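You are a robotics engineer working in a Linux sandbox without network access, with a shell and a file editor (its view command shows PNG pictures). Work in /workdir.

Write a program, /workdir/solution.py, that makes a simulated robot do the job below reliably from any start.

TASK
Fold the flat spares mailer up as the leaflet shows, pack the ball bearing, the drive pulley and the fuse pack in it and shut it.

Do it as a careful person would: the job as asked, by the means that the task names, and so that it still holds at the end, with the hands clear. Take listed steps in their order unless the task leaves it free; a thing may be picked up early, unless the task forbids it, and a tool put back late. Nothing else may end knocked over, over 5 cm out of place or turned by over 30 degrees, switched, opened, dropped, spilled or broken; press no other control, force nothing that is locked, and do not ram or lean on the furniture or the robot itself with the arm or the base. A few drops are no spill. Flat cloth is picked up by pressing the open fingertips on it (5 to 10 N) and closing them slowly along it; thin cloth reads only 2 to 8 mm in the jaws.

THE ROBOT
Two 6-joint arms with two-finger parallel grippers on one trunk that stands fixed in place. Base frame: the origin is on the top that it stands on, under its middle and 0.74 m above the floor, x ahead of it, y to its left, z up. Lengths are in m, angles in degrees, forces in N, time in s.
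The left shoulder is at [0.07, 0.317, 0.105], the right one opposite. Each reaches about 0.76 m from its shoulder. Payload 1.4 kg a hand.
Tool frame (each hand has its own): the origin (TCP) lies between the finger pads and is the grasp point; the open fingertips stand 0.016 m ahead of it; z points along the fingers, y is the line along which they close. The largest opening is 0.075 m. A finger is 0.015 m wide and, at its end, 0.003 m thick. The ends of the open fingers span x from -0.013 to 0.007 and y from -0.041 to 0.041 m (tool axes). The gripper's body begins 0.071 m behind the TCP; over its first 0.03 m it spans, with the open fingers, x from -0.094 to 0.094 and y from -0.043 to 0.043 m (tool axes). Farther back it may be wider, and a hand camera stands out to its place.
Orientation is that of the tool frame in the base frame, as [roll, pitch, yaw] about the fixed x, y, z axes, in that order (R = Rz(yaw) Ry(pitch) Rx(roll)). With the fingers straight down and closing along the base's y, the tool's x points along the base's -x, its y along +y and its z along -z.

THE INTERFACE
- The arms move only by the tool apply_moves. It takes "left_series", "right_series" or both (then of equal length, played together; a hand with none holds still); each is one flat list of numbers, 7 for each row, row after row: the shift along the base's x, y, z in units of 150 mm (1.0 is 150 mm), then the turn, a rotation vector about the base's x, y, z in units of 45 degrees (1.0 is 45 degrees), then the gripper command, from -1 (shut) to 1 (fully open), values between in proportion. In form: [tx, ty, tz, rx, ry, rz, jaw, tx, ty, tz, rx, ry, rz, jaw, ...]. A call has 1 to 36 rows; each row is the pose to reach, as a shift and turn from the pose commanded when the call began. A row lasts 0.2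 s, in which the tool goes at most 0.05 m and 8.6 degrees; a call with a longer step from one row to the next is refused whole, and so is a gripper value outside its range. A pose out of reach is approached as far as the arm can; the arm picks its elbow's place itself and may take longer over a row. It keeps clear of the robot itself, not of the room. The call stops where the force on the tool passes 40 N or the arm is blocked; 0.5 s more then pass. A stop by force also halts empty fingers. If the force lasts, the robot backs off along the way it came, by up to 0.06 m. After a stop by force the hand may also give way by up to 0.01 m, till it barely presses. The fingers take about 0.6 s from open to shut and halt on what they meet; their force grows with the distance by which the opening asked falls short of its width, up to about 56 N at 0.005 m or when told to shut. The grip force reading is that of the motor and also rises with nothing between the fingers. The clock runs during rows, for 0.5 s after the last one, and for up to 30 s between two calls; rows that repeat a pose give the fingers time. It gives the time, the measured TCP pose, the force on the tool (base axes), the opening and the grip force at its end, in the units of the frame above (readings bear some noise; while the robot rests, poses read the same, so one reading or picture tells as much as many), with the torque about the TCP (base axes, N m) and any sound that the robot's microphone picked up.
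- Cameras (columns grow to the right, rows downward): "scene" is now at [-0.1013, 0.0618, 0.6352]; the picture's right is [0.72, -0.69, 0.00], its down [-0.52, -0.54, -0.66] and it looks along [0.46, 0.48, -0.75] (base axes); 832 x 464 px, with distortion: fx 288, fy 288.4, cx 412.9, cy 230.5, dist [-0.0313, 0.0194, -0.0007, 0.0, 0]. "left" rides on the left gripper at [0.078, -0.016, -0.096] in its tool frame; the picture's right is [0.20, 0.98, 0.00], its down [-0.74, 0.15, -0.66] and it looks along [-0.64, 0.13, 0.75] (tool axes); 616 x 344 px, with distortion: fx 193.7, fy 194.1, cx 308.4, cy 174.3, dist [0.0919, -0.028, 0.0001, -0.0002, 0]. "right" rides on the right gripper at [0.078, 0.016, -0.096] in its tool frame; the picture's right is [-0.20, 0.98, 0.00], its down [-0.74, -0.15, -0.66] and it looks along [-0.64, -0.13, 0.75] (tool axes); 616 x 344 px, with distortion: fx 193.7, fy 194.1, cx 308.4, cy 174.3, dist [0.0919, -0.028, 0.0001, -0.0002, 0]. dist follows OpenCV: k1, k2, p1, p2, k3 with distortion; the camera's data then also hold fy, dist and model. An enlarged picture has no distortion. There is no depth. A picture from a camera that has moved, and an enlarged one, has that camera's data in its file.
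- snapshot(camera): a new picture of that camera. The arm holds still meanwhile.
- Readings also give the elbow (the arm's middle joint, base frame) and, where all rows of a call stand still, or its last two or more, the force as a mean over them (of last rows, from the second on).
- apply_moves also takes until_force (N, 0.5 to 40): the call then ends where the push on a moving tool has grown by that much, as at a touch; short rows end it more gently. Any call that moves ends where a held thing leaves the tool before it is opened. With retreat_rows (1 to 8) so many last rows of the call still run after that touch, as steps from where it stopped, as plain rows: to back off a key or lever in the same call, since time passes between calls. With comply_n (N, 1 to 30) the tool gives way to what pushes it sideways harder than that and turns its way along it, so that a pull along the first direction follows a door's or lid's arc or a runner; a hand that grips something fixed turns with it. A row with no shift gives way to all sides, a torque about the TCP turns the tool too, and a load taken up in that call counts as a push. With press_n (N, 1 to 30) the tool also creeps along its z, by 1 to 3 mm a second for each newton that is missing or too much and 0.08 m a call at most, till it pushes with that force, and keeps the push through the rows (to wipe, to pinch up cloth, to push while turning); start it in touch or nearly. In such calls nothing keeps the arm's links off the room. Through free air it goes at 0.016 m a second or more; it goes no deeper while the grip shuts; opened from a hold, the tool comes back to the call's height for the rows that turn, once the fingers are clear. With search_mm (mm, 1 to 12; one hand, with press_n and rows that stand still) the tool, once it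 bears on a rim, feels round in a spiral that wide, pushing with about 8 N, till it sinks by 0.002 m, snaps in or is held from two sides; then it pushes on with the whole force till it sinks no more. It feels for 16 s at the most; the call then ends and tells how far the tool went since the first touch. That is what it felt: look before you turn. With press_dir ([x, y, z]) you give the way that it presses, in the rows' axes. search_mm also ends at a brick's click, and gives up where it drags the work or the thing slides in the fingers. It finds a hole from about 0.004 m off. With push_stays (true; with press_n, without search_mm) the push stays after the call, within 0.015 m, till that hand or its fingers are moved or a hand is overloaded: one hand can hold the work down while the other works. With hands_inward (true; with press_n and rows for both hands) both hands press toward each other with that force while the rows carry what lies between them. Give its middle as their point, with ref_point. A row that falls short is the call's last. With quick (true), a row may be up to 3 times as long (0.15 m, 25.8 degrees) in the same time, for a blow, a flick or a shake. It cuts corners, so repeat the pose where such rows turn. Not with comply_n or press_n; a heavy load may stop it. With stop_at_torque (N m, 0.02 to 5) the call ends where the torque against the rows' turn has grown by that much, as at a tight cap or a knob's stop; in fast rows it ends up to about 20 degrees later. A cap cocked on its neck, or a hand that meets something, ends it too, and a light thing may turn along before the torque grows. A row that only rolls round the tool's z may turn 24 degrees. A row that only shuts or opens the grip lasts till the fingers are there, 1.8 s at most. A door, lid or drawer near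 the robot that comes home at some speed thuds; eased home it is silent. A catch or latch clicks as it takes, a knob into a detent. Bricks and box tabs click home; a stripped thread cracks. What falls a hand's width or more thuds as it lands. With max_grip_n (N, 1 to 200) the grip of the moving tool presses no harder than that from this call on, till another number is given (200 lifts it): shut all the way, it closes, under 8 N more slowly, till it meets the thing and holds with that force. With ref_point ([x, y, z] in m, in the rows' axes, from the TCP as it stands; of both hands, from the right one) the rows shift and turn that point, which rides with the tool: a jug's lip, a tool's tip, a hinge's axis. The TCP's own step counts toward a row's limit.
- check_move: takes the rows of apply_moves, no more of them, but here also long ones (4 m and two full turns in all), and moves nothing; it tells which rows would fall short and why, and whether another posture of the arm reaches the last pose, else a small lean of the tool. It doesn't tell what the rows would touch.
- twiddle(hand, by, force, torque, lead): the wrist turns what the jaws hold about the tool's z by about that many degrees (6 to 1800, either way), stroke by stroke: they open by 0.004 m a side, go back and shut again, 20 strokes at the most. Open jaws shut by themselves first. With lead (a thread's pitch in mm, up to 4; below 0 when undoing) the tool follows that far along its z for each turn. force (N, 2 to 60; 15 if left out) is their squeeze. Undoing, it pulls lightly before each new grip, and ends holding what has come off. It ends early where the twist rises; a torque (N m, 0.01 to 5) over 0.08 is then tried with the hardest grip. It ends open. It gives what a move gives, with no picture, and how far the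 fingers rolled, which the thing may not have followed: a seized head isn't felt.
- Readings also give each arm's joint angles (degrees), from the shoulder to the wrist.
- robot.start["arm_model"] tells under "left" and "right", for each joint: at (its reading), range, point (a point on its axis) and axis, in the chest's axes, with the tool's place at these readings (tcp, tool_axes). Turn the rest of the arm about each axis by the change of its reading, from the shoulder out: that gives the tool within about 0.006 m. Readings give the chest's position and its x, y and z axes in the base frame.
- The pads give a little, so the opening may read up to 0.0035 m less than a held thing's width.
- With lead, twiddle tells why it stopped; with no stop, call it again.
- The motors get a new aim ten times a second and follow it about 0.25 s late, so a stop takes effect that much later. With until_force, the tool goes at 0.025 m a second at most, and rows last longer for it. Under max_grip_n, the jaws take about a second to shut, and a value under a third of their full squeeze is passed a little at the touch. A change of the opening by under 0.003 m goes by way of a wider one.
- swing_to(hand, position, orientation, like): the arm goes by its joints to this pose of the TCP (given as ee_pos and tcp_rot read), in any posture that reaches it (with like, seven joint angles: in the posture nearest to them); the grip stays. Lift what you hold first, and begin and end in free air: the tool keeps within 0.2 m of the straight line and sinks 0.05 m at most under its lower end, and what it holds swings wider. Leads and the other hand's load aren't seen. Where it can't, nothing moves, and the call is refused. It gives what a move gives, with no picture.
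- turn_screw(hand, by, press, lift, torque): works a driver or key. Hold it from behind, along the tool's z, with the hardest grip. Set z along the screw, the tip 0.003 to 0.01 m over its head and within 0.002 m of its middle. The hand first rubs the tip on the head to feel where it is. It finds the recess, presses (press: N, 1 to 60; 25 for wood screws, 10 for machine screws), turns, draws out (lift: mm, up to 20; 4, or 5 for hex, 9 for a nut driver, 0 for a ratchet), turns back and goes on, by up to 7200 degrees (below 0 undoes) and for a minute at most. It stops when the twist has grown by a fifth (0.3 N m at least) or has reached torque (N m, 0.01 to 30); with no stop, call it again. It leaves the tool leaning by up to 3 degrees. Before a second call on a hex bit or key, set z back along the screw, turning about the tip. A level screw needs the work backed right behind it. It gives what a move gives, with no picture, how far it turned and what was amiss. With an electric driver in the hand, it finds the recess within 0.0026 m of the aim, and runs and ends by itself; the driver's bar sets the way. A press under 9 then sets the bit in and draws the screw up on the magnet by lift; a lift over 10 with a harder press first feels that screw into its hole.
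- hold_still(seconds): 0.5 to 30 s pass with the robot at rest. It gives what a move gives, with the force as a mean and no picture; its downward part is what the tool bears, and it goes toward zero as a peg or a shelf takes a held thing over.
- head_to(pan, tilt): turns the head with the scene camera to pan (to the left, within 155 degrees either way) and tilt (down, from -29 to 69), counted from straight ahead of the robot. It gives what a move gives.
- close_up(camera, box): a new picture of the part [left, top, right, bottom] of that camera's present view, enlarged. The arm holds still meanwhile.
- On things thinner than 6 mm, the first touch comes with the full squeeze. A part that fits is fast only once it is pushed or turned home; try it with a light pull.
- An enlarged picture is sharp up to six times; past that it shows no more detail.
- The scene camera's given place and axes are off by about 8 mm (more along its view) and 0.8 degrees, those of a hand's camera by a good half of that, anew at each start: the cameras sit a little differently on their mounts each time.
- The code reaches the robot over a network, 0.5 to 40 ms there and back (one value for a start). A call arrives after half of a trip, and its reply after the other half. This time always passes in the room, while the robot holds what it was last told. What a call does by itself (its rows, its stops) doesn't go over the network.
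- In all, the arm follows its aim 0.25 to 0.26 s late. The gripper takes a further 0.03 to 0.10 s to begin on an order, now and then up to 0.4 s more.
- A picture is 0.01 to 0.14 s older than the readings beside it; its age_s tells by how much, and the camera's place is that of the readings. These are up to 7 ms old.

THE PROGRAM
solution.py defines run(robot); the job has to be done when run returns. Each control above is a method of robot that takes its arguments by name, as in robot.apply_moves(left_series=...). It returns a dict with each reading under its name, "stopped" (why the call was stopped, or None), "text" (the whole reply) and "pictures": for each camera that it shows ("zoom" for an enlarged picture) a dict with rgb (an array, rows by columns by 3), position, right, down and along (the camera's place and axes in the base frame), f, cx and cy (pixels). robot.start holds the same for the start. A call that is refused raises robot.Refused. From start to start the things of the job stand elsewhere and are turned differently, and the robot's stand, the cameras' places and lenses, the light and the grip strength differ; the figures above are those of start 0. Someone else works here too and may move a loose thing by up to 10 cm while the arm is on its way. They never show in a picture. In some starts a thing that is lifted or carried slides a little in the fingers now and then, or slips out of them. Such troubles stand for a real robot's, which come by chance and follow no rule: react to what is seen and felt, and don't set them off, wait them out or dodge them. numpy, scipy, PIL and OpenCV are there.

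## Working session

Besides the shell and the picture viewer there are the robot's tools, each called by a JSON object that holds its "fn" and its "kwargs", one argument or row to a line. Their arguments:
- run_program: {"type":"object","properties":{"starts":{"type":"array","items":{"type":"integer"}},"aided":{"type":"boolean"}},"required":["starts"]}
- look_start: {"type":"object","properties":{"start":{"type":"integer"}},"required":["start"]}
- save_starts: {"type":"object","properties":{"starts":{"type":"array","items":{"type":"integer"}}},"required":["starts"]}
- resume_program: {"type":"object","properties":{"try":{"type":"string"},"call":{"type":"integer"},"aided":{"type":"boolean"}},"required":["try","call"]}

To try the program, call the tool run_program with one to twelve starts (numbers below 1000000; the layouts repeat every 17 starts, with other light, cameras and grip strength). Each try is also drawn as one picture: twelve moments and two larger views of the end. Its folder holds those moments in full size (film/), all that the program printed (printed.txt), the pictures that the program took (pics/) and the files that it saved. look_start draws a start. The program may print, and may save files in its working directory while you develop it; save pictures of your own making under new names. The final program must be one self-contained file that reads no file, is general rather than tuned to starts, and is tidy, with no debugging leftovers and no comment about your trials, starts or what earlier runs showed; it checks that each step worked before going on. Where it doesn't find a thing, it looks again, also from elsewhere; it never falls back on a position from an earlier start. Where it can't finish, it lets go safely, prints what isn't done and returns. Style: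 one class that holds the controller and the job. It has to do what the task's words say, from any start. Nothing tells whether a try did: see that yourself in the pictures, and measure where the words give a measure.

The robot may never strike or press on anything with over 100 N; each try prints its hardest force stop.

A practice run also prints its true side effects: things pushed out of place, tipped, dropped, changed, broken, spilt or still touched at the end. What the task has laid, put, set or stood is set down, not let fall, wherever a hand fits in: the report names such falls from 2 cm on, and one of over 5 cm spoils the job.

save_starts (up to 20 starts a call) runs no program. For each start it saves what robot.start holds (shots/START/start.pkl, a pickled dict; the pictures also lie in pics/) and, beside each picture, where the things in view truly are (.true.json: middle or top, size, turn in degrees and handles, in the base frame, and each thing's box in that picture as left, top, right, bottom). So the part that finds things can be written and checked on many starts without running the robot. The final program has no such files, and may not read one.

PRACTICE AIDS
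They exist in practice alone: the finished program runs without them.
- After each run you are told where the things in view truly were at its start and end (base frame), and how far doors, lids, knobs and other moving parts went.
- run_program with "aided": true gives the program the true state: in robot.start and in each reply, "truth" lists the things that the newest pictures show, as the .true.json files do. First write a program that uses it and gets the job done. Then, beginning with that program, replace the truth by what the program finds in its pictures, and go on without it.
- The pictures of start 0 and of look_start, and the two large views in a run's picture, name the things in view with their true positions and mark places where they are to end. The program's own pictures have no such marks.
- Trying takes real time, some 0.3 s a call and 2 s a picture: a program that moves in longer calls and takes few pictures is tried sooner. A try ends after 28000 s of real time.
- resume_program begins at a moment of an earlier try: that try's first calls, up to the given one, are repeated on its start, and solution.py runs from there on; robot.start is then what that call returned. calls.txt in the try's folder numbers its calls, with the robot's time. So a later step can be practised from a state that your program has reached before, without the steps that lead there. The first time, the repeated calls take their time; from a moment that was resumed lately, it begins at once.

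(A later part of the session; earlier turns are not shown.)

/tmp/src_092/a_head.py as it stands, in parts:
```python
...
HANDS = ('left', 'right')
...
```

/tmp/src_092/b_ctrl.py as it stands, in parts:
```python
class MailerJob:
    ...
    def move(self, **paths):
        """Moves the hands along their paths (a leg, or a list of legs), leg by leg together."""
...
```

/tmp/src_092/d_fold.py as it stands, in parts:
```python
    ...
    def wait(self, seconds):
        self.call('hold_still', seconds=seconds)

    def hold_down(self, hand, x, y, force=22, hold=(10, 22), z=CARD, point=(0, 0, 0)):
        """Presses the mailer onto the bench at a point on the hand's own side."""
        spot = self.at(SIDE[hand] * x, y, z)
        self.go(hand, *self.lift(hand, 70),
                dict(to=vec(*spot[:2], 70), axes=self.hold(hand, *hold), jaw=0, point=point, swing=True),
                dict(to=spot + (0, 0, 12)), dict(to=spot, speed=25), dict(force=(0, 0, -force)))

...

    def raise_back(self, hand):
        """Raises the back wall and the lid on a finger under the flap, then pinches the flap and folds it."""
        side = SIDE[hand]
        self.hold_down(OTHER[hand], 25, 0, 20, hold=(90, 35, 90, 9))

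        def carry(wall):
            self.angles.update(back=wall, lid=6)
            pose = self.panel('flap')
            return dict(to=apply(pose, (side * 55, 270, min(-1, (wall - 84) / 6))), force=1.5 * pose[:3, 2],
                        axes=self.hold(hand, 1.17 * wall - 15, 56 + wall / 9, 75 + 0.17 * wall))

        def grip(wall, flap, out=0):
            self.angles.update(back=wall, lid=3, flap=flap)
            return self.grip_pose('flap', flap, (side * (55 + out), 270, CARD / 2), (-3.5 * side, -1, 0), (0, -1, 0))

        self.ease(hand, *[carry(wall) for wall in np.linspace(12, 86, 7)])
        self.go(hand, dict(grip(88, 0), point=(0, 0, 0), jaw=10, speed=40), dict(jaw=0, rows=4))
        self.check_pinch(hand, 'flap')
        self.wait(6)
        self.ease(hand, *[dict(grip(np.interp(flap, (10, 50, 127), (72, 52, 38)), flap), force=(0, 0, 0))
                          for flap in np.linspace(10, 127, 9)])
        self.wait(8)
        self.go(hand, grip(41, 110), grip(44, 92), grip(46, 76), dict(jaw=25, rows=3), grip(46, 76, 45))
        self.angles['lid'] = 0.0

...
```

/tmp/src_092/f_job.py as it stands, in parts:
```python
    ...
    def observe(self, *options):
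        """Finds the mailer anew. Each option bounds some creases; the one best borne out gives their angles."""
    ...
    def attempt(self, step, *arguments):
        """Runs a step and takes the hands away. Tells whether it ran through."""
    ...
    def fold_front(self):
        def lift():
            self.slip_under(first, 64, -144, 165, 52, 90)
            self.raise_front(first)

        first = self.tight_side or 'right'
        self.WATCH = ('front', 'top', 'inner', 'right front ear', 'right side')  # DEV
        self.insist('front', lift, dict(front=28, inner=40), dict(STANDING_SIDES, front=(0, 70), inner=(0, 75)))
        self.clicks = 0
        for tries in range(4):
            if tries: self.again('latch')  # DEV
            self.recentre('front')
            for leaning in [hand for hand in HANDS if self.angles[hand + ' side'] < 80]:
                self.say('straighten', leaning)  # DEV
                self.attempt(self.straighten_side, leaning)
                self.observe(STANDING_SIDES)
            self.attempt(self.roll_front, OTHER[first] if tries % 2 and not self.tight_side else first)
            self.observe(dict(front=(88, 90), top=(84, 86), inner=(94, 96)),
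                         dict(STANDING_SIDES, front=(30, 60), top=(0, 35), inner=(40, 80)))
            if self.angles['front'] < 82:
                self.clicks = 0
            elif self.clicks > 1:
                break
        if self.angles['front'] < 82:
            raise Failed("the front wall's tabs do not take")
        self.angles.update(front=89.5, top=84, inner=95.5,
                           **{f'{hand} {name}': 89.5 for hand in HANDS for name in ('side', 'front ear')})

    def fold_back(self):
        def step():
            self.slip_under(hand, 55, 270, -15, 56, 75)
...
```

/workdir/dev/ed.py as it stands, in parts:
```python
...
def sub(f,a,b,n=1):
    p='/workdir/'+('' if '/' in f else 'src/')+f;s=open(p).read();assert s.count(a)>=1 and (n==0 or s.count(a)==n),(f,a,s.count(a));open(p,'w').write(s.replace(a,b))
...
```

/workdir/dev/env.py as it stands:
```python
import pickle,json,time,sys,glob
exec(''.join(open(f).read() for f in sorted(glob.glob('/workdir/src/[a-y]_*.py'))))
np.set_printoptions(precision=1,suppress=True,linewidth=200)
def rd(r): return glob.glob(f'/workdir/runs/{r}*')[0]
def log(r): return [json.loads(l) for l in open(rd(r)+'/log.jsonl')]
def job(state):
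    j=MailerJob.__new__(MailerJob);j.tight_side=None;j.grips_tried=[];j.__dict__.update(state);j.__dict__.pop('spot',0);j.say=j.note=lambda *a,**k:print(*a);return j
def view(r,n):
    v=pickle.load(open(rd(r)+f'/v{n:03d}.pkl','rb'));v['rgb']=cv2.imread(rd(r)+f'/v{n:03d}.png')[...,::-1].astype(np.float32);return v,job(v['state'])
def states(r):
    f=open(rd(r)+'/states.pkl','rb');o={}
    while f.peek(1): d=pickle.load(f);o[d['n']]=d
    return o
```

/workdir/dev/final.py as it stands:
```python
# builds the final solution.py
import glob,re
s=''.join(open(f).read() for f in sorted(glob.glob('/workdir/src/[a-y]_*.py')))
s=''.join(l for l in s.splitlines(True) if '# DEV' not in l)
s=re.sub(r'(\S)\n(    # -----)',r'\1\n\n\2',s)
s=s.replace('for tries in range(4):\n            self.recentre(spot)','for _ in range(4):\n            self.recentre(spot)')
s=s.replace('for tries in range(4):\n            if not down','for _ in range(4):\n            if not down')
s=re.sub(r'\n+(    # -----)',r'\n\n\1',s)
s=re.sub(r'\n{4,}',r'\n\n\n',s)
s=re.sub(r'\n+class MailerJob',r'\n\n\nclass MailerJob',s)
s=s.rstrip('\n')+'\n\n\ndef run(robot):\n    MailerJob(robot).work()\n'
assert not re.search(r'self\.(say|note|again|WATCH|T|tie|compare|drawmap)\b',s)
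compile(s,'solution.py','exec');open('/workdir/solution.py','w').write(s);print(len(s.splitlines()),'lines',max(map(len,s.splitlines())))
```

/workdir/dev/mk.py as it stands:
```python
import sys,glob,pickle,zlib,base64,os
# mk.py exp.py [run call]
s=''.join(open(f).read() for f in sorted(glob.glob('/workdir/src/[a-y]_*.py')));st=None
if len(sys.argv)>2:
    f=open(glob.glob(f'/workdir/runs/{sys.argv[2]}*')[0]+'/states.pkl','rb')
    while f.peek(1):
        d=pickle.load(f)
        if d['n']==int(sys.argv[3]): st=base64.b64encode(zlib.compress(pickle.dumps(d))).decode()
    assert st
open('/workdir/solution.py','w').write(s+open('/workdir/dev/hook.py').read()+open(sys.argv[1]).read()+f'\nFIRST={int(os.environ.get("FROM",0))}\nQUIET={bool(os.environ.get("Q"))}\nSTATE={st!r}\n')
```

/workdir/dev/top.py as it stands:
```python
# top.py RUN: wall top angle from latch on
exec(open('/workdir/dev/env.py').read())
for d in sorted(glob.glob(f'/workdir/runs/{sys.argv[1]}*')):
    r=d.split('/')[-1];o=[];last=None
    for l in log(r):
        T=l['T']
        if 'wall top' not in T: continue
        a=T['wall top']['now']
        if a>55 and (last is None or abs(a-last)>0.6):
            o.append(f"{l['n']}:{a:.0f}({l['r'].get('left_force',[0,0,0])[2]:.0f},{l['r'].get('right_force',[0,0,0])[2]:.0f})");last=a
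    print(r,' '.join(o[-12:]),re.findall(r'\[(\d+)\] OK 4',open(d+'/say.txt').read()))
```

```bash
cd /workdir && python3 - <<'E'
exec(open('/workdir/dev/ed.py').read())
sub('d_fold.py','''    def raise_back(self, hand):''','''    def press_front(self):
        """Presses the latched wall's top level with both hands."""
        for hand in HANDS:
            self.hold_down(hand, 55, -63, 8, hold=(0, 20), z=52)
        self.move(**{hand: dict(force=(0, 0, -21)) for hand in HANDS})
        self.wait(4)

    def raise_back(self, hand):''')
sub('f_job.py','''                           **{f'{hand} {name}': 89.5 for hand in HANDS for name in ('side', 'front ear')})
''','''                           **{f'{hand} {name}': 89.5 for hand in HANDS for name in ('side', 'front ear')})
        self.attempt(self.press_front)
        self.observe()
''')
E
grep -h "OK 3" runs/089_start54/say.txt | cut -c1-100
cat > dev/x.py <<'E'


ONCE=False
def main(s):
    s.fold_front();s.say('OK 4')
E
grep -n "def work" -A22 src/f_job.py | grep DEV
```

```text
[339] OK 3 fold_ears | 280,22,2,-91,0 lfe=94 rs=88
237-            if done < self.FROM: continue  # DEV
240-                self.say('OK', done, stage.__name__)  # DEV
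242-                self.say('FAILED', str(trouble)[:150])  # DEV
```

```bash
cd /workdir && Q=1 python3 dev/mk.py dev/x.py 089_start54 339
```

```text
(no output)
```

{"fn": "resume_program", "kwargs": {
  "try": "089_start54",
  "call": 339,
  "aided": true
}}

```text
start 54: the program ran to its end; ended at 779 s after 38 calls; force stops 0; side effects: none; picture: runs/093_start54/film.png
truly, at the start (base frame, m): flat spares mailer middle [0.251, -0.016, 0.002], turned 106.0 degrees; ball bearing middle [0.285, 0.24, 0.009], turned 78.0 degrees; flat spares mailer inside top [0.25, -0.017, 0.003], turned 106.0 degrees; drive pulley middle [0.282, -0.204, 0.009], turned -61.0 degrees; fuse pack middle [0.197, 0.356, 0.009], turned -122.0 degrees; flat spares mailer right front ear middle [0.31, 0.121, 0.002], turned to -0.0 degrees (shut 90.0, open 0.0); flat spares mailer left front ear middle [0.375, -0.101, 0.002], turned to -0.0 degrees (shut 90.0, open 0.0); flat spares mailer left side middle [0.283, -0.127, 0.002], turned to 0.0 degrees (shut 90.0, open 0.0); flat spares mailer left back ear middle [0.194, -0.153, 0.002], turned to 0.0 degrees (shut 90.0, open 0.0); flat spares mailer right side middle [0.219, 0.095, 0.002], turned to 0.0 degrees (shut 90.0, open 0.0); flat spares mailer inner wall middle [0.393, 0.025, 0.002], turned to -0.0 degrees (shut 90.0, open 0.0); flat spares mailer wall top middle [0.367, 0.017, 0.002], turned to -0.0 degrees (shut 90.0, open 0.0); flat spares mailer front wall middle [0.341, 0.01, 0.002], turned to -0.0 degrees (shut 90.0, open 0.0); flat spares mailer left lid wing middle [0.104, -0.168, 0.002], turned to 0.0 degrees (shut 90.0, open 0.0); flat spares mailer back wall middle [0.162, -0.042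, 0.002], turned to -0.0 degrees (shut 90.0, open 0.0); flat spares mailer right back ear middle [0.13, 0.069, 0.002], turned to 0.0 degrees (shut 90.0, open 0.0)
truly, at the end (base frame, m): flat spares mailer middle [0.277, 0.021, 0.002], turned -93.0 degrees; ball bearing middle [0.302, 0.397, 0.009], turned 118.0 degrees; flat spares mailer inside top [0.279, 0.021, 0.003], turned -93.0 degrees; drive pulley middle [0.287, -0.415, 0.009], turned -100.0 degrees; fuse pack middle [0.197, 0.356, 0.009], turned -122.0 degrees; flat spares mailer left side middle [0.281, 0.113, 0.026], turned to 89.9 degrees (shut 90.0, open 0.0); flat spares mailer left back ear middle [0.344, 0.083, 0.026], turned to 92.6 degrees (shut 90.0, open 0.0); flat spares mailer right side middle [0.273, -0.07, 0.026], turned to 90.2 degrees (shut 90.0, open 0.0); flat spares mailer wall top middle [0.211, 0.024, 0.049], turned to 93.3 degrees (shut 90.0, open 0.0); flat spares mailer inner wall middle [0.215, 0.024, 0.026], turned to 85.9 degrees (shut 90.0, open 0.0); flat spares mailer front wall middle [0.208, 0.024, 0.026], turned to 89.4 degrees (shut 90.0, open 0.0); flat spares mailer right front ear middle [0.208, -0.038, 0.026], turned to 89.6 degrees (shut 90.0, open 0.0); flat spares mailer right back ear middle [0.339, -0.046, 0.026], turned to 92.3 degrees (shut 90.0, open 0.0); flat spares mailer left lid wing middle [0.466, 0.118, -0.001], turned to 0.1 degrees (shut 90.0, open 0.0); flat spares mailer back wall middle [0.37, 0.017, 0.002], turned to -0.7 degrees (shut 90.0, open 0.0); flat spares mailer right lid wing middle [0.456, -0.092, -0.001], turned to 0.1 degrees (shut 90.0, open 0.0)
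truly, parts that move: flat spares mailer right front ear turns from 90 (shut) to 0 (open) degrees: -0 at the start, -51 to 158.4 on the way, 89.6 at the end; flat spares mailer left front ear turns from 90 (shut) to 0 (open) degrees: -0 at the start, -33.6 to 158.4 on the way, 89.6 at the end; flat spares mailer left side turns from 90 (shut) to 0 (open) degrees: 0 at the start, 0 to 148 on the way, 89.9 at the end; flat spares mailer left back ear turns from 90 (shut) to 0 (open) degrees: 0 at the start, -33.6 to 156 on the way, 92.6 at the end; flat spares mailer right side turns from 90 (shut) to 0 (open) degrees: 0 at the start, 0 to 152.6 on the way, 90.2 at the end; flat spares mailer inner wall turns from 90 (shut) to 0 (open) degrees: -0 at the start, -0 to 138.7 on the way, 85.9 at the end; flat spares mailer wall top turns from 90 (shut) to 0 (open) degrees: -0 at the start, -0.1 to 94.6 on the way, 93.3 at the end; flat spares mailer front wall turns from 90 (shut) to 0 (open) degrees: -0 at the start, -0.4 to 90.7 on the way, 89.4 at the end
```

```bash
cd /workdir && python3 dev/top.py 093; tail -8 runs/093*/say.txt | cut -c1-250
```

```text
093_start54 362:56(25,-2) 363:57(25,-2) 364:58(25,-4) 365:81(23,-2) 373:94(25,23) 374:95(25,24) 376:93(-5,-3) ['377']
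[363] squeezed r:[58. -67.9 4.7] F[-5 6 -2] o8 | 276,23,2,-91,0
  >>365 heard: click, click
[365] 56,-66.1,5.7 F-1,-0,-2 90/81/98/90/90 ;365 | 278,21,2,-92,0 iw=98 wt=81
obs370 [275.9 33.8 -92.1] err[ 0.8 -0. 0.2] 157 1.00 front=90+1 top=81-5 inner=98-4
obs370 [275.8 33.4 -92. ] err[ 0.7 -0.4 0.3] 73 0.82 ls=90-1 rs=90-1 front=90-55 top=81-45 inner=98-23
obs377 [275.2 33.8 -92.2] err[ 1.1 -0.2 -0. ] 180 0.97
[377] OK 4 | 277,21,2,-93,0 bw=-1 fw=89 iw=86 wt=93
[377] end t= 779.4 | 277,21,2,-93,0
```

```bash
cd /workdir && python3 - <<'E'
exec(open('/workdir/dev/ed.py').read())
sub('d_fold.py',"dict(force=(0, 0, -21)) for hand in HANDS})\n        self.wait(4)","dict(force=(0, 0, -18)) for hand in HANDS})\n        self.wait(4)")
E
python3 dev/final.py && python3 dev/lint.py; sed -n 1,3p runs/092_start1000/calls.txt | cut -c1-200; grep -v check_move runs/092_start1000/calls.txt | sed -n 25,75p | cut -c1-110; ls runs/092_start1000/pics | grep png | head -40 | tr '\n' ' '
```

```text
1815 lines 127
1 2.6 s apply_moves
2 3.3 s swing_to
3 5.9 s apply_moves
25 36.6 s head_to
26 36.6 s snapshot
29 39.4 s apply_moves
30 40.4 s apply_moves
31 41.7 s apply_moves
32 41.8 s snapshot
33 43.1 s apply_moves
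34 43.2 s snapshot
35 44.5 s apply_moves
36 44.6 s snapshot
37 44.7 s snapshot
38 45.1 s snapshot
39 46.9 s apply_moves
40 47.9 s apply_moves
41 48.8 s apply_moves
42 48.9 s snapshot
43 50.3 s apply_moves
44 52.9 s apply_moves
45 54.2 s apply_moves
64 63.6 s apply_moves
65 64.5 s apply_moves
66 64.6 s snapshot
67 67.1 s apply_moves
68 70.5 s apply_moves
69 77.2 s apply_moves
70 77.2 s snapshot
71 77.9 s close_up
72 80.7 s apply_moves
73 80.7 s snapshot
74 89.0 s apply_moves
75 90.8 s apply_moves
76 91.6 s apply_moves
77 92.4 s apply_moves
78 93.1 s apply_moves
79 94.3 s apply_moves
80 97.7 s apply_moves
81 97.7 s snapshot
82 98.6 s close_up
83 102.5 s apply_moves
84 102.5 s snapshot
85 104.3 s apply_moves
86 104.4 s snapshot
87 105.8 s apply_moves
88 105.8 s snapshot
89 107.2 s apply_moves
90 107.2 s snapshot
91 107.3 s snapshot
92 114.8 s apply_moves
93 115.6 s apply_moves
94 116.5 s apply_moves
95 117.2 s apply_moves
000_left.png 000_right.png 000_scene.png 007_scene.png 008_scene.png 009_zoom.png 010_zoom.png 011_zoom.png 013_scene.png 014_zoom.png 016_scene.png 020_scene.png 021_zoom.png 026_scene.png 030_scene.png 037_left.png 039_left.png 041_left.png 042_left.png 043_left.png 048_left.png 074_left.png 080_scene.png 081_zoom.png 083_left.png 093_scene.png 094_zoom.png 096_left.png 099_right.png 101_right.png 103_right.png 104_right.png 114_scene.png 115_zoom.png 117_left.png 118_right.png 128_scene.png 129_zoom.png 131_left.png 132_right.png 
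```

```bash
cd /workdir && ls runs/092_start1000/pics | grep png | tail -42 | tr '\n' ' '; echo; ls runs/092_start1003/pics | grep png | tail -42 | tr '\n' ' '; cat dev/sheet.py
```

```text
201_right.png 210_scene.png 211_zoom.png 227_zoom.png 243_zoom.png 259_zoom.png 277_zoom.png 289_zoom.png 300_zoom.png 312_zoom.png 324_zoom.png 337_zoom.png 360_zoom.png 389_zoom.png 397_zoom.png 405_zoom.png 415_zoom.png 424_zoom.png 429_left.png 433_left.png 450_zoom.png 451_zoom.png 455_left.png 460_zoom.png 461_zoom.png 465_left.png 468_left.png 481_left.png 485_zoom.png 486_zoom.png 491_left.png 496_left.png 508_left.png 513_zoom.png 514_zoom.png 520_left.png 523_left.png 535_left.png 539_zoom.png 540_zoom.png 570_zoom.png 581_zoom.png 
206_scene.png 207_zoom.png 223_zoom.png 235_zoom.png 253_zoom.png 271_zoom.png 283_zoom.png 295_zoom.png 306_zoom.png 318_zoom.png 331_zoom.png 354_zoom.png 384_zoom.png 391_zoom.png 399_zoom.png 409_zoom.png 413_zoom.png 423_zoom.png 427_left.png 431_left.png 446_zoom.png 447_zoom.png 452_left.png 457_zoom.png 458_zoom.png 464_left.png 467_left.png 478_left.png 482_zoom.png 483_zoom.png 488_left.png 492_left.png 502_left.png 507_zoom.png 508_zoom.png 513_left.png 518_left.png 529_left.png 533_zoom.png 534_zoom.png 564_zoom.png 573_zoom.png import sys
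from PIL import Image, ImageDraw
def sheet(files,out,cols=3,w=640):
    ims=[Image.open(f).convert('RGB') for f in files]
    h=int(w*ims[0].height/ims[0].width)
    rows=(len(ims)+cols-1)//cols
    S=Image.new('RGB',(cols*w,rows*h))
    for i,(im,f) in enumerate(zip(ims,files)):
        im=im.resize((w,h),Image.LANCZOS); ImageDraw.Draw(im).text((3,3),f[-32:],fill=(255,0,0))
        S.paste(im,((i%cols)*w,(i//cols)*h))
    S.save(out)
if __name__=='__main__':
    sheet(sys.argv[4:],sys.argv[1],int(sys.argv[2]),int(sys.argv[3]))
```

```bash
cd /workdir && A=runs/092_start1000/pics; B=runs/092_start1003/pics; python3 dev/sheet.py /tmp/s1.png 4 380 $A/429_left.png $A/433_left.png $A/451_zoom.png $A/455_left.png $B/427_left.png $B/431_left.png $B/447_zoom.png $B/452_left.png
```

```text
(no output)
```

View /tmp/s1.png

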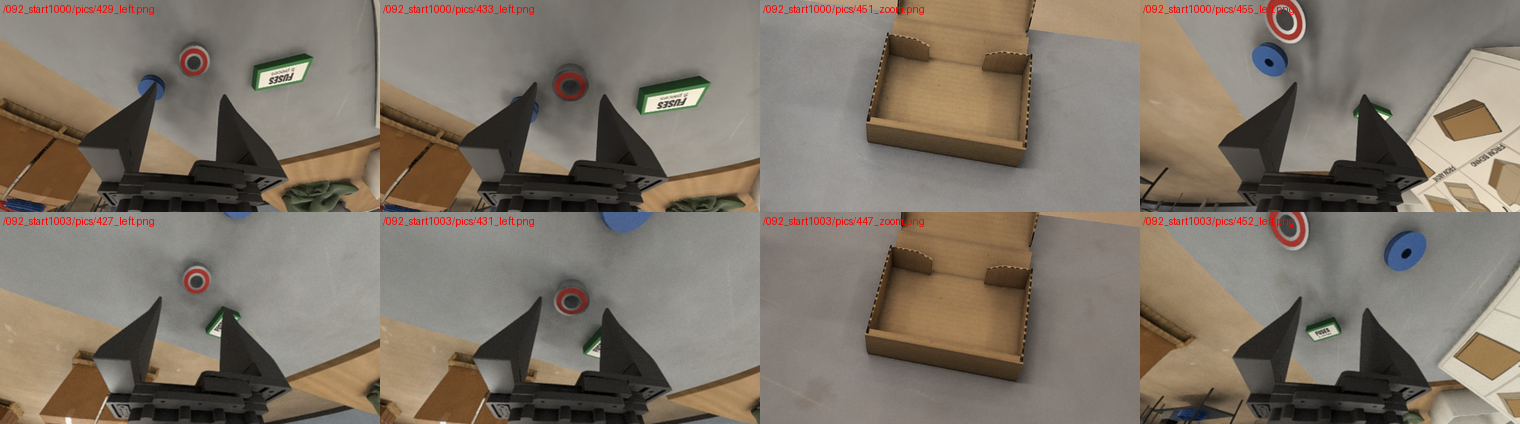

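{"fn": "run_program", "kwargs": {
  "starts": [1012,1013,1014,1015,1016,1026,1029,1030,1031,1032,1033,1049]
}}

```text
start 1012: the program ran to its end; ended at 1149 s after 503 calls; force stops 0; side effects: none; picture: runs/094_start1012/film.png
truly, at the start (base frame, m): flat spares mailer middle [0.214, 0.222, 0.002], turned 77.0 degrees; ball bearing middle [0.241, 0.473, 0.009], turned -59.0 degrees; flat spares mailer inside top [0.212, 0.222, 0.003], turned 77.0 degrees; drive pulley middle [0.399, 0.029, 0.009], turned 111.0 degrees; fuse pack middle [0.333, 0.463, 0.009], turned -168.0 degrees; leaflet middle [-0.007, 0.663, 0.133], turned 85.0 degrees; flat spares mailer right back ear middle [0.151, 0.355, 0.002], turned to 0.0 degrees (shut 90.0, open 0.0); flat spares mailer right lid wing middle [0.059, 0.366, 0.002], turned to 0.0 degrees (shut 90.0, open 0.0); flat spares mailer right side middle [0.241, 0.334, 0.002], turned to 0.0 degrees (shut 90.0, open 0.0); flat spares mailer right front ear middle [0.333, 0.312, 0.002], turned to -0.0 degrees (shut 90.0, open 0.0); flat spares mailer back wall middle [0.123, 0.243, 0.002], turned to -0.0 degrees (shut 90.0, open 0.0); flat spares mailer lid middle [0.038, 0.264, 0.002], turned to -0.0 degrees (shut 90.0, open 0.0); flat spares mailer left front ear middle [0.28, 0.087, 0.002], turned to -0.0 degrees (shut 90.0, open 0.0); flat spares mailer lid flap middle [-0.044, 0.283, 0.002], turned to 0.0 degrees (shut 90.0, open 0.0)
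truly, at the end (base frame, m): flat spares mailer middle [0.285, 0.014, 0.002], turned -91.0 degrees; ball bearing middle [0.267, 0.054, 0.012], turned -81.0 degrees; flat spares mailer inside top [0.286, 0.013, 0.003], turned -91.0 degrees; drive pulley middle [0.266, -0.025, 0.012], turned -109.0 degrees; fuse pack middle [0.318, 0.014, 0.012], turned 89.0 degrees; flat spares mailer left side middle [0.287, 0.105, 0.026], turned to 89.7 degrees (shut 90.0, open 0.0); flat spares mailer left lid wing middle [0.292, 0.1, 0.028], turned to 90.4 degrees (shut 90.0, open 0.0); flat spares mailer right side middle [0.282, -0.078, 0.026], turned to 89.8 degrees (shut 90.0, open 0.0); flat spares mailer right lid wing middle [0.287, -0.074, 0.028], turned to 90.2 degrees (shut 90.0, open 0.0); flat spares mailer left front ear middle [0.22, 0.077, 0.026], turned to 89.6 degrees (shut 90.0, open 0.0); flat spares mailer left back ear middle [0.352, 0.077, 0.026], turned to 89.4 degrees (shut 90.0, open 0.0); flat spares mailer right front ear middle [0.217, -0.047, 0.026], turned to 89.6 degrees (shut 90.0, open 0.0); flat spares mailer right back ear middle [0.349, -0.053, 0.026], turned to 89.4 degrees (shut 90.0, open 0.0); flat spares mailer wall top middle [0.219, 0.015, 0.05], turned to 90.6 degrees (shut 90.0, open 0.0); flat spares mailer lid middle [0.292, 0.013, 0.046], turned to 95.2 degrees (shut 90.0, open 0.0); flat spares mailer inner wall middle [0.222, 0.015, 0.026], turned to 88.6 degrees (shut 90.0, open 0.0)
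truly, parts that move: flat spares mailer right back ear turns from 90 (shut) to 0 (open) degrees: 0 at the start, -58.1 to 155.6 on the way, 89.4 at the end; flat spares mailer right lid wing turns from 90 (shut) to 0 (open) degrees: 0 at the start, 0 to 152.2 on the way, 90.2 at the end; flat spares mailer right side turns from 90 (shut) to 0 (open) degrees: 0 at the start, 0 to 154.7 on the way, 89.8 at the end; flat spares mailer right front ear turns from 90 (shut) to 0 (open) degrees: -0 at the start, -58.1 to 158.3 on the way, 89.6 at the end; flat spares mailer back wall turns from 90 (shut) to 0 (open) degrees: -0 at the start, -0.8 to 87.6 on the way, 87.6 at the end; flat spares mailer lid turns from 90 (shut) to 0 (open) degrees: -0 at the start, -1.3 to 95.4 on the way, 95.2 at the end; flat spares mailer left front ear turns from 90 (shut) to 0 (open) degrees: -0 at the start, -35.4 to 157.8 on the way, 89.6 at the end; flat spares mailer lid flap turns from 90 (shut) to 0 (open) degrees: 0 at the start, -4 to 124.8 on the way, 84.4 at the end
The mailer is folded, packed and shut.

start 1013: the program ran to its end; ended at 768 s after 316 calls; force stops 0; side effects: none; picture: runs/094_start1013/film.png
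truly, at the start (base frame, m): flat spares mailer middle [0.318, 0.157, 0.002], turned 172.0 degrees; ball bearing middle [0.511, 0.312, 0.009], turned -86.0 degrees; flat spares mailer inside top [0.317, 0.155, 0.003], turned 172.0 degrees; drive pulley middle [0.076, -0.081, 0.009], turned -47.0 degrees; fuse pack middle [0.422, 0.434, 0.009], turned -170.0 degrees; flat spares mailer inner wall middle [0.339, 0.303, 0.002], turned to 0.0 degrees (shut 90.0, open 0.0); flat spares mailer wall top middle [0.335, 0.277, 0.002], turned to -0.0 degrees (shut 90.0, open 0.0); flat spares mailer left front ear middle [0.446, 0.234, 0.002], turned to -0.0 degrees (shut 90.0, open 0.0); flat spares mailer front wall middle [0.331, 0.249, 0.002], turned to -0.0 degrees (shut 90.0, open 0.0); flat spares mailer left side middle [0.432, 0.14, 0.002], turned to 0.0 degrees (shut 90.0, open 0.0); flat spares mailer right front ear middle [0.217, 0.268, 0.002], turned to -0.0 degrees (shut 90.0, open 0.0); flat spares mailer lid flap middle [0.279, -0.105, 0.002], turned to 0.0 degrees (shut 90.0, open 0.0); flat spares mailer right side middle [0.203, 0.174, 0.002], turned to 0.0 degrees (shut 90.0, open 0.0); flat spares mailer left back ear middle [0.418, 0.049, 0.002], turned to 0.0 degrees (shut 90.0, open 0.0); flat spares mailer back wall middle [0.304, 0.065, 0.002], turned to -0.0 degrees (shut 90.0, open 0.0); flat spares mailer left lid wing middle [0.395, -0.04, 0.002], turned to 0.0 degrees (shut 90.0, open 0.0)
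truly, at the end (base frame, m): flat spares mailer middle [0.272, 0.017, 0.002], turned -89.0 degrees; ball bearing middle [0.511, 0.312, 0.009], turned -86.0 degrees; flat spares mailer inside top [0.274, 0.017, 0.003], turned -89.0 degrees; drive pulley middle [0.181, -0.174, 0.009], turned -69.0 degrees; fuse pack middle [0.422, 0.434, 0.009], turned -170.0 degrees; flat spares mailer left side middle [0.27, 0.108, 0.026], turned to 89.9 degrees (shut 90.0, open 0.0); flat spares mailer right side middle [0.274, -0.076, 0.026], turned to 86.7 degrees (shut 90.0, open 0.0); flat spares mailer left front ear middle [0.207, 0.078, 0.026], turned to 93.4 degrees (shut 90.0, open 0.0); flat spares mailer left back ear middle [0.335, 0.082, 0.026], turned to 93.3 degrees (shut 90.0, open 0.0); flat spares mailer right front ear middle [0.21, -0.048, 0.027], turned to 94.0 degrees (shut 90.0, open 0.0); flat spares mailer right back ear middle [0.338, -0.048, 0.027], turned to 92.3 degrees (shut 90.0, open 0.0); flat spares mailer left lid wing middle [0.454, 0.125, 0.002], turned to 0.4 degrees (shut 90.0, open 0.0); flat spares mailer inner wall middle [0.166, 0.014, 0.063], turned to 53.4 degrees (shut 90.0, open 0.0); leaflet middle [0.312, 0.608, 0.133], turned 51.0 degrees; flat spares mailer front wall middle [0.185, 0.015, 0.018], turned to 43.4 degrees (shut 90.0, open 0.0); flat spares mailer wall top middle [0.165, 0.014, 0.037], turned to 0.9 degrees (shut 90.0, open 0.0)
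truly, parts that move: flat spares mailer inner wall turns from 90 (shut) to 0 (open) degrees: 0 at the start, 0 to 93.9 on the way, 53.4 at the end; flat spares mailer wall top turns from 90 (shut) to 0 (open) degrees: -0 at the start, -0 to 11.4 on the way, 0.9 at the end; flat spares mailer left front ear turns from 90 (shut) to 0 (open) degrees: -0 at the start, -69 to 157.1 on the way, 93.4 at the end; flat spares mailer front wall turns from 90 (shut) to 0 (open) degrees: -0 at the start, -0.1 to 82.3 on the way, 43.4 at the end; flat spares mailer left side turns from 90 (shut) to 0 (open) degrees: 0 at the start, 0 to 157.9 on the way, 89.9 at the end; flat spares mailer right front ear turns from 90 (shut) to 0 (open) degrees: -0 at the start, -28.4 to 158.3 on the way, 94 at the end; flat spares mailer lid flap turns from 90 (shut) to 0 (open) degrees: 0 at the start, 0 to 0.3 on the way, 0.3 at the end; flat spares mailer right side turns from 90 (shut) to 0 (open) degrees: 0 at the start, 0 to 146.9 on the way, 86.7 at the end
A step was cut short: the fingers missed the inner wall
A step was cut short: the fingers missed the inner wall
A step was cut short: the fingers missed the inner wall
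Stopped: the front or the inner does not stay folded. Not done: the front wall, the back wall and the flap, the wings, packing the parts, shutting the lid.

start 1014: the program ran to its end; ended at 1139 s after 563 calls; force stops 0; side effects: none; picture: runs/094_start1014/film.png
truly, at the start (base frame, m): flat spares mailer middle [0.339, 0.046, 0.002], turned 49.0 degrees; ball bearing middle [0.626, 0.148, 0.009], turned -39.0 degrees; flat spares mailer inside top [0.337, 0.047, 0.003], turned 49.0 degrees; drive pulley middle [0.221, -0.181, 0.009], turned -166.0 degrees; fuse pack middle [0.43, 0.354, 0.009], turned -70.0 degrees; flat spares mailer right back ear middle [0.343, 0.194, 0.002], turned to 0.0 degrees (shut 90.0, open 0.0); flat spares mailer right lid wing middle [0.267, 0.246, 0.002], turned to 0.0 degrees (shut 90.0, open 0.0); flat spares mailer right side middle [0.414, 0.134, 0.002], turned to 0.0 degrees (shut 90.0, open 0.0); flat spares mailer left front ear middle [0.336, -0.103, 0.002], turned to -0.0 degrees (shut 90.0, open 0.0); flat spares mailer back wall middle [0.268, 0.107, 0.002], turned to -0.0 degrees (shut 90.0, open 0.0); flat spares mailer lid middle [0.201, 0.164, 0.002], turned to -0.0 degrees (shut 90.0, open 0.0); flat spares mailer right front ear middle [0.486, 0.072, 0.002], turned to -0.0 degrees (shut 90.0, open 0.0); flat spares mailer inner wall middle [0.451, -0.05, 0.002], turned to -0.0 degrees (shut 90.0, open 0.0); flat spares mailer wall top middle [0.43, -0.032, 0.002], turned to -0.0 degrees (shut 90.0, open 0.0); flat spares mailer lid flap middle [0.137, 0.218, 0.002], turned to 0.0 degrees (shut 90.0, open 0.0); flat spares mailer front wall middle [0.409, -0.015, 0.002], turned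 to -0.0 degrees (shut 90.0, open 0.0)
truly, at the end (base frame, m): flat spares mailer middle [0.283, 0.013, 0.002], turned -90.0 degrees; ball bearing middle [0.261, 0.052, 0.012], turned -98.0 degrees; flat spares mailer inside top [0.285, 0.013, 0.003], turned -90.0 degrees; drive pulley middle [0.266, -0.026, 0.012], turned 153.0 degrees; fuse pack middle [0.314, 0.017, 0.012], turned 89.0 degrees; flat spares mailer left side middle [0.284, 0.104, 0.026], turned to 89.8 degrees (shut 90.0, open 0.0); flat spares mailer left lid wing middle [0.289, 0.1, 0.028], turned to 89.0 degrees (shut 90.0, open 0.0); flat spares mailer left front ear middle [0.217, 0.076, 0.026], turned to 89.6 degrees (shut 90.0, open 0.0); flat spares mailer left back ear middle [0.349, 0.077, 0.026], turned to 89.4 degrees (shut 90.0, open 0.0); flat spares mailer right side middle [0.282, -0.079, 0.026], turned to 90.2 degrees (shut 90.0, open 0.0); flat spares mailer right lid wing middle [0.287, -0.075, 0.028], turned to 89.0 degrees (shut 90.0, open 0.0); flat spares mailer right front ear middle [0.216, -0.049, 0.026], turned to 89.6 degrees (shut 90.0, open 0.0); flat spares mailer lid middle [0.29, 0.013, 0.046], turned to 95.3 degrees (shut 90.0, open 0.0); flat spares mailer wall top middle [0.217, 0.013, 0.05], turned to 90.7 degrees (shut 90.0, open 0.0); flat spares mailer right back ear middle [0.348, -0.052, 0.025], turned to 89.4 degrees (shut 90.0, open 0.0); flat spares mailer inner wall middle [0.221, 0.013, 0.026], turned to 88.5 degrees (shut 90.0, open 0.0)
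truly, parts that move: flat spares mailer right back ear turns from 90 (shut) to 0 (open) degrees: 0 at the start, -60.1 to 156.4 on the way, 89.4 at the end; flat spares mailer right lid wing turns from 90 (shut) to 0 (open) degrees: 0 at the start, 0 to 150.4 on the way, 89 at the end; flat spares mailer right side turns from 90 (shut) to 0 (open) degrees: 0 at the start, 0 to 155.3 on the way, 90.2 at the end; flat spares mailer left front ear turns from 90 (shut) to 0 (open) degrees: -0 at the start, -36.5 to 158.1 on the way, 89.6 at the end; flat spares mailer back wall turns from 90 (shut) to 0 (open) degrees: -0 at the start, -0.9 to 87.5 on the way, 87.5 at the end; flat spares mailer lid turns from 90 (shut) to 0 (open) degrees: -0 at the start, -1.5 to 95.4 on the way, 95.3 at the end; flat spares mailer right front ear turns from 90 (shut) to 0 (open) degrees: -0 at the start, -60.1 to 157.6 on the way, 89.6 at the end; flat spares mailer inner wall turns from 90 (shut) to 0 (open) degrees: -0 at the start, -0 to 138.8 on the way, 88.5 at the end
The mailer is folded, packed and shut.

start 1015: the program ran to its end; ended at 1120 s after 901 calls; force stops 0; side effects: none; picture: runs/094_start1015/film.png
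truly, at the start (base frame, m): flat spares mailer middle [0.16, 0.082, 0.002], turned -65.0 degrees; ball bearing middle [0.043, -0.106, 0.009], turned -71.0 degrees; flat spares mailer inside top [0.162, 0.083, 0.003], turned -65.0 degrees; drive pulley middle [0.002, 0.481, 0.009], turned -38.0 degrees; fuse pack middle [0.145, -0.188, 0.009], turned -38.0 degrees; flat spares mailer lid flap middle [0.399, 0.196, 0.002], turned to 0.0 degrees (shut 90.0, open 0.0); leaflet middle [0.454, -0.246, 0.133], turned -88.0 degrees; flat spares mailer left lid wing middle [0.281, 0.256, 0.002], turned to 0.0 degrees (shut 90.0, open 0.0); flat spares mailer lid middle [0.324, 0.16, 0.002], turned to -0.0 degrees (shut 90.0, open 0.0); flat spares mailer left back ear middle [0.194, 0.226, 0.002], turned to 0.0 degrees (shut 90.0, open 0.0); flat spares mailer right lid wing middle [0.371, 0.066, 0.002], turned to 0.0 degrees (shut 90.0, open 0.0); flat spares mailer back wall middle [0.244, 0.122, 0.002], turned to -0.0 degrees (shut 90.0, open 0.0); parts carton middle [0.487, 0.53, 0.032], turned -90.0 degrees; parts bin middle [0.475, 0.53, 0.038], turned -92.0 degrees; flat spares mailer right side middle [0.21, -0.022, 0.002], turned to 0.0 degrees (shut 90.0, open 0.0); flat spares mailer right back ear middle [0.293, 0.018, 0.002], turned to 0.0 degrees (shut 90.0, open 0.0)
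truly, at the end (base frame, m): flat spares mailer middle [0.218, 0.033, 0.002], turned -81.0 degrees; ball bearing middle [0.02, -0.173, 0.009], turned -58.0 degrees; flat spares mailer inside top [0.219, 0.033, 0.003], turned -81.0 degrees; drive pulley middle [0.002, 0.481, 0.009], turned -38.0 degrees; fuse pack middle [0.145, -0.188, 0.009], turned -38.0 degrees; flat spares mailer left lid wing middle [0.36, 0.144, 0.077], turned to 89.9 degrees (shut 90.0, open 0.0); flat spares mailer left side middle [0.203, 0.123, 0.026], turned to 89.9 degrees (shut 90.0, open 0.0); leaflet middle [0.469, -0.241, 0.133], turned -91.0 degrees; flat spares mailer left back ear middle [0.271, 0.107, 0.026], turned to 92.5 degrees (shut 90.0, open 0.0); flat spares mailer right side middle [0.232, -0.057, 0.026], turned to 90.3 degrees (shut 90.0, open 0.0); flat spares mailer back wall middle [0.306, 0.047, 0.014], turned to 32.3 degrees (shut 90.0, open 0.0); flat spares mailer lid middle [0.38, 0.059, 0.06], turned to -1.4 degrees (shut 90.0, open 0.0); flat spares mailer right back ear middle [0.292, -0.02, 0.025], turned to 92.1 degrees (shut 90.0, open 0.0); flat spares mailer lid flap middle [0.43, 0.067, 0.112], turned to 73.6 degrees (shut 90.0, open 0.0); flat spares mailer right lid wing middle [0.387, -0.028, 0.077], turned to 90.3 degrees (shut 90.0, open 0.0); flat spares mailer wall top middle [0.152, 0.023, 0.05], turned to 91.2 degrees (shut 90.0, open 0.0)
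truly, parts that move: flat spares mailer lid flap turns from 90 (shut) to 0 (open) degrees: 0 at the start, -2.5 to 125.6 on the way, 73.6 at the end; flat spares mailer left lid wing turns from 90 (shut) to 0 (open) degrees: 0 at the start, 0 to 151.4 on the way, 89.9 at the end; flat spares mailer lid turns from 90 (shut) to 0 (open) degrees: -0 at the start, -1.4 to 11.9 on the way, -1.4 at the end; flat spares mailer left back ear turns from 90 (shut) to 0 (open) degrees: 0 at the start, -51.6 to 157 on the way, 92.5 at the end; flat spares mailer right lid wing turns from 90 (shut) to 0 (open) degrees: 0 at the start, 0 to 151.8 on the way, 90.3 at the end; flat spares mailer back wall turns from 90 (shut) to 0 (open) degrees: -0 at the start, -0.9 to 85.3 on the way, 32.3 at the end; flat spares mailer right side turns from 90 (shut) to 0 (open) degrees: 0 at the start, 0 to 155.1 on the way, 90.3 at the end; flat spares mailer right back ear turns from 90 (shut) to 0 (open) degrees: 0 at the start, -59.8 to 156.4 on the way, 92.1 at the end
A step was cut short: the ball bearing is no longer there
A step was cut short: a hand fell short of its path
A step was cut short: a hand fell short of its path
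A step was cut short: the ball bearing is out of reach
A step was cut short: the ball bearing is out of reach
A step was cut short: the ball bearing is out of reach
A step was cut short: the ball bearing is out of reach
A step was cut short: the ball bearing is out of reach
Stopped: the ball bearing would not go into the mailer. Not done: packing the parts, shutting the lid.

start 1016: the program ran to its end; ended at 1148 s after 501 calls; force stops 0; side effects: none; picture: runs/094_start1016/film.png
truly, at the start (base frame, m): flat spares mailer middle [0.223, 0.242, 0.002], turned 95.0 degrees; ball bearing middle [0.364, 0.515, 0.009], turned -45.0 degrees; flat spares mailer inside top [0.221, 0.242, 0.003], turned 95.0 degrees; drive pulley middle [0.414, 0.117, 0.009], turned 46.0 degrees; fuse pack middle [0.282, 0.604, 0.009], turned -65.0 degrees; flat spares mailer inner wall middle [0.37, 0.255, 0.002], turned to -0.0 degrees (shut 90.0, open 0.0); flat spares mailer wall top middle [0.343, 0.253, 0.002], turned to -0.0 degrees (shut 90.0, open 0.0); flat spares mailer front wall middle [0.316, 0.25, 0.002], turned to -0.0 degrees (shut 90.0, open 0.0); flat spares mailer right front ear middle [0.307, 0.366, 0.002], turned to -0.0 degrees (shut 90.0, open 0.0); flat spares mailer left front ear middle [0.328, 0.135, 0.002], turned to -0.0 degrees (shut 90.0, open 0.0); flat spares mailer right side middle [0.213, 0.357, 0.002], turned to 0.0 degrees (shut 90.0, open 0.0); flat spares mailer left side middle [0.233, 0.127, 0.002], turned to 0.0 degrees (shut 90.0, open 0.0); flat spares mailer back wall middle [0.13, 0.234, 0.002], turned to -0.0 degrees (shut 90.0, open 0.0); flat spares mailer left back ear middle [0.141, 0.119, 0.002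], turned to 0.0 degrees (shut 90.0, open 0.0); flat spares mailer lid middle [0.042, 0.226, 0.002], turned to -0.0 degrees (shut 90.0, open 0.0); flat spares mailer right lid wing middle [0.03, 0.33, 0.002], turned to 0.0 degrees (shut 90.0, open 0.0)
truly, at the end (base frame, m): flat spares mailer middle [0.284, 0.016, 0.002], turned -94.0 degrees; ball bearing middle [0.267, 0.056, 0.012], turned 11.0 degrees; flat spares mailer inside top [0.286, 0.016, 0.003], turned -94.0 degrees; drive pulley middle [0.262, -0.025, 0.012], turned -157.0 degrees; fuse pack middle [0.315, 0.014, 0.012], turned 88.0 degrees; flat spares mailer left side middle [0.29, 0.108, 0.026], turned to 89.7 degrees (shut 90.0, open 0.0); flat spares mailer left lid wing middle [0.294, 0.103, 0.029], turned to 87.8 degrees (shut 90.0, open 0.0); flat spares mailer right side middle [0.278, -0.075, 0.026], turned to 89.7 degrees (shut 90.0, open 0.0); flat spares mailer right lid wing middle [0.283, -0.071, 0.029], turned to 89.3 degrees (shut 90.0, open 0.0); flat spares mailer left back ear middle [0.354, 0.076, 0.026], turned to 89.4 degrees (shut 90.0, open 0.0); flat spares mailer right back ear middle [0.346, -0.053, 0.026], turned to 89.4 degrees (shut 90.0, open 0.0); flat spares mailer right front ear middle [0.214, -0.042, 0.026], turned to 89.6 degrees (shut 90.0, open 0.0); flat spares mailer wall top middle [0.218, 0.02, 0.05], turned to 90.0 degrees (shut 90.0, open 0.0); flat spares mailer lid middle [0.291, 0.016, 0.047], turned to 94.4 degrees (shut 90.0, open 0.0); flat spares mailer lid flap middle [0.226, 0.02, 0.026], turned to 85.3 degrees (shut 90.0, open 0.0); flat spares mailer inner wall middle [0.222, 0.02, 0.026], turned to 89.2 degrees (shut 90.0, open 0.0)
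truly, parts that move: flat spares mailer inner wall turns from 90 (shut) to 0 (open) degrees: -0 at the start, -0 to 138.6 on the way, 89.2 at the end; flat spares mailer wall top turns from 90 (shut) to 0 (open) degrees: -0 at the start, -0.1 to 92 on the way, 90 at the end; flat spares mailer front wall turns from 90 (shut) to 0 (open) degrees: -0 at the start, -0.1 to 90.7 on the way, 89.4 at the end; flat spares mailer right front ear turns from 90 (shut) to 0 (open) degrees: -0 at the start, -41.3 to 157.7 on the way, 89.6 at the end; flat spares mailer left front ear turns from 90 (shut) to 0 (open) degrees: -0 at the start, -30.4 to 157.4 on the way, 89.6 at the end; flat spares mailer right side turns from 90 (shut) to 0 (open) degrees: 0 at the start, 0 to 149.9 on the way, 89.7 at the end; flat spares mailer left side turns from 90 (shut) to 0 (open) degrees: 0 at the start, -0.1 to 147.3 on the way, 89.7 at the end; flat spares mailer back wall turns from 90 (shut) to 0 (open) degrees: -0 at the start, -0.8 to 87.5 on the way, 87.5 at the end
A step was cut short: a hand fell short of its path
The mailer is folded, packed and shut.

start 1026: the program ran to its end; ended at 1230 s after 564 calls; force stops 0; side effects: none; picture: runs/094_start1026/film.png
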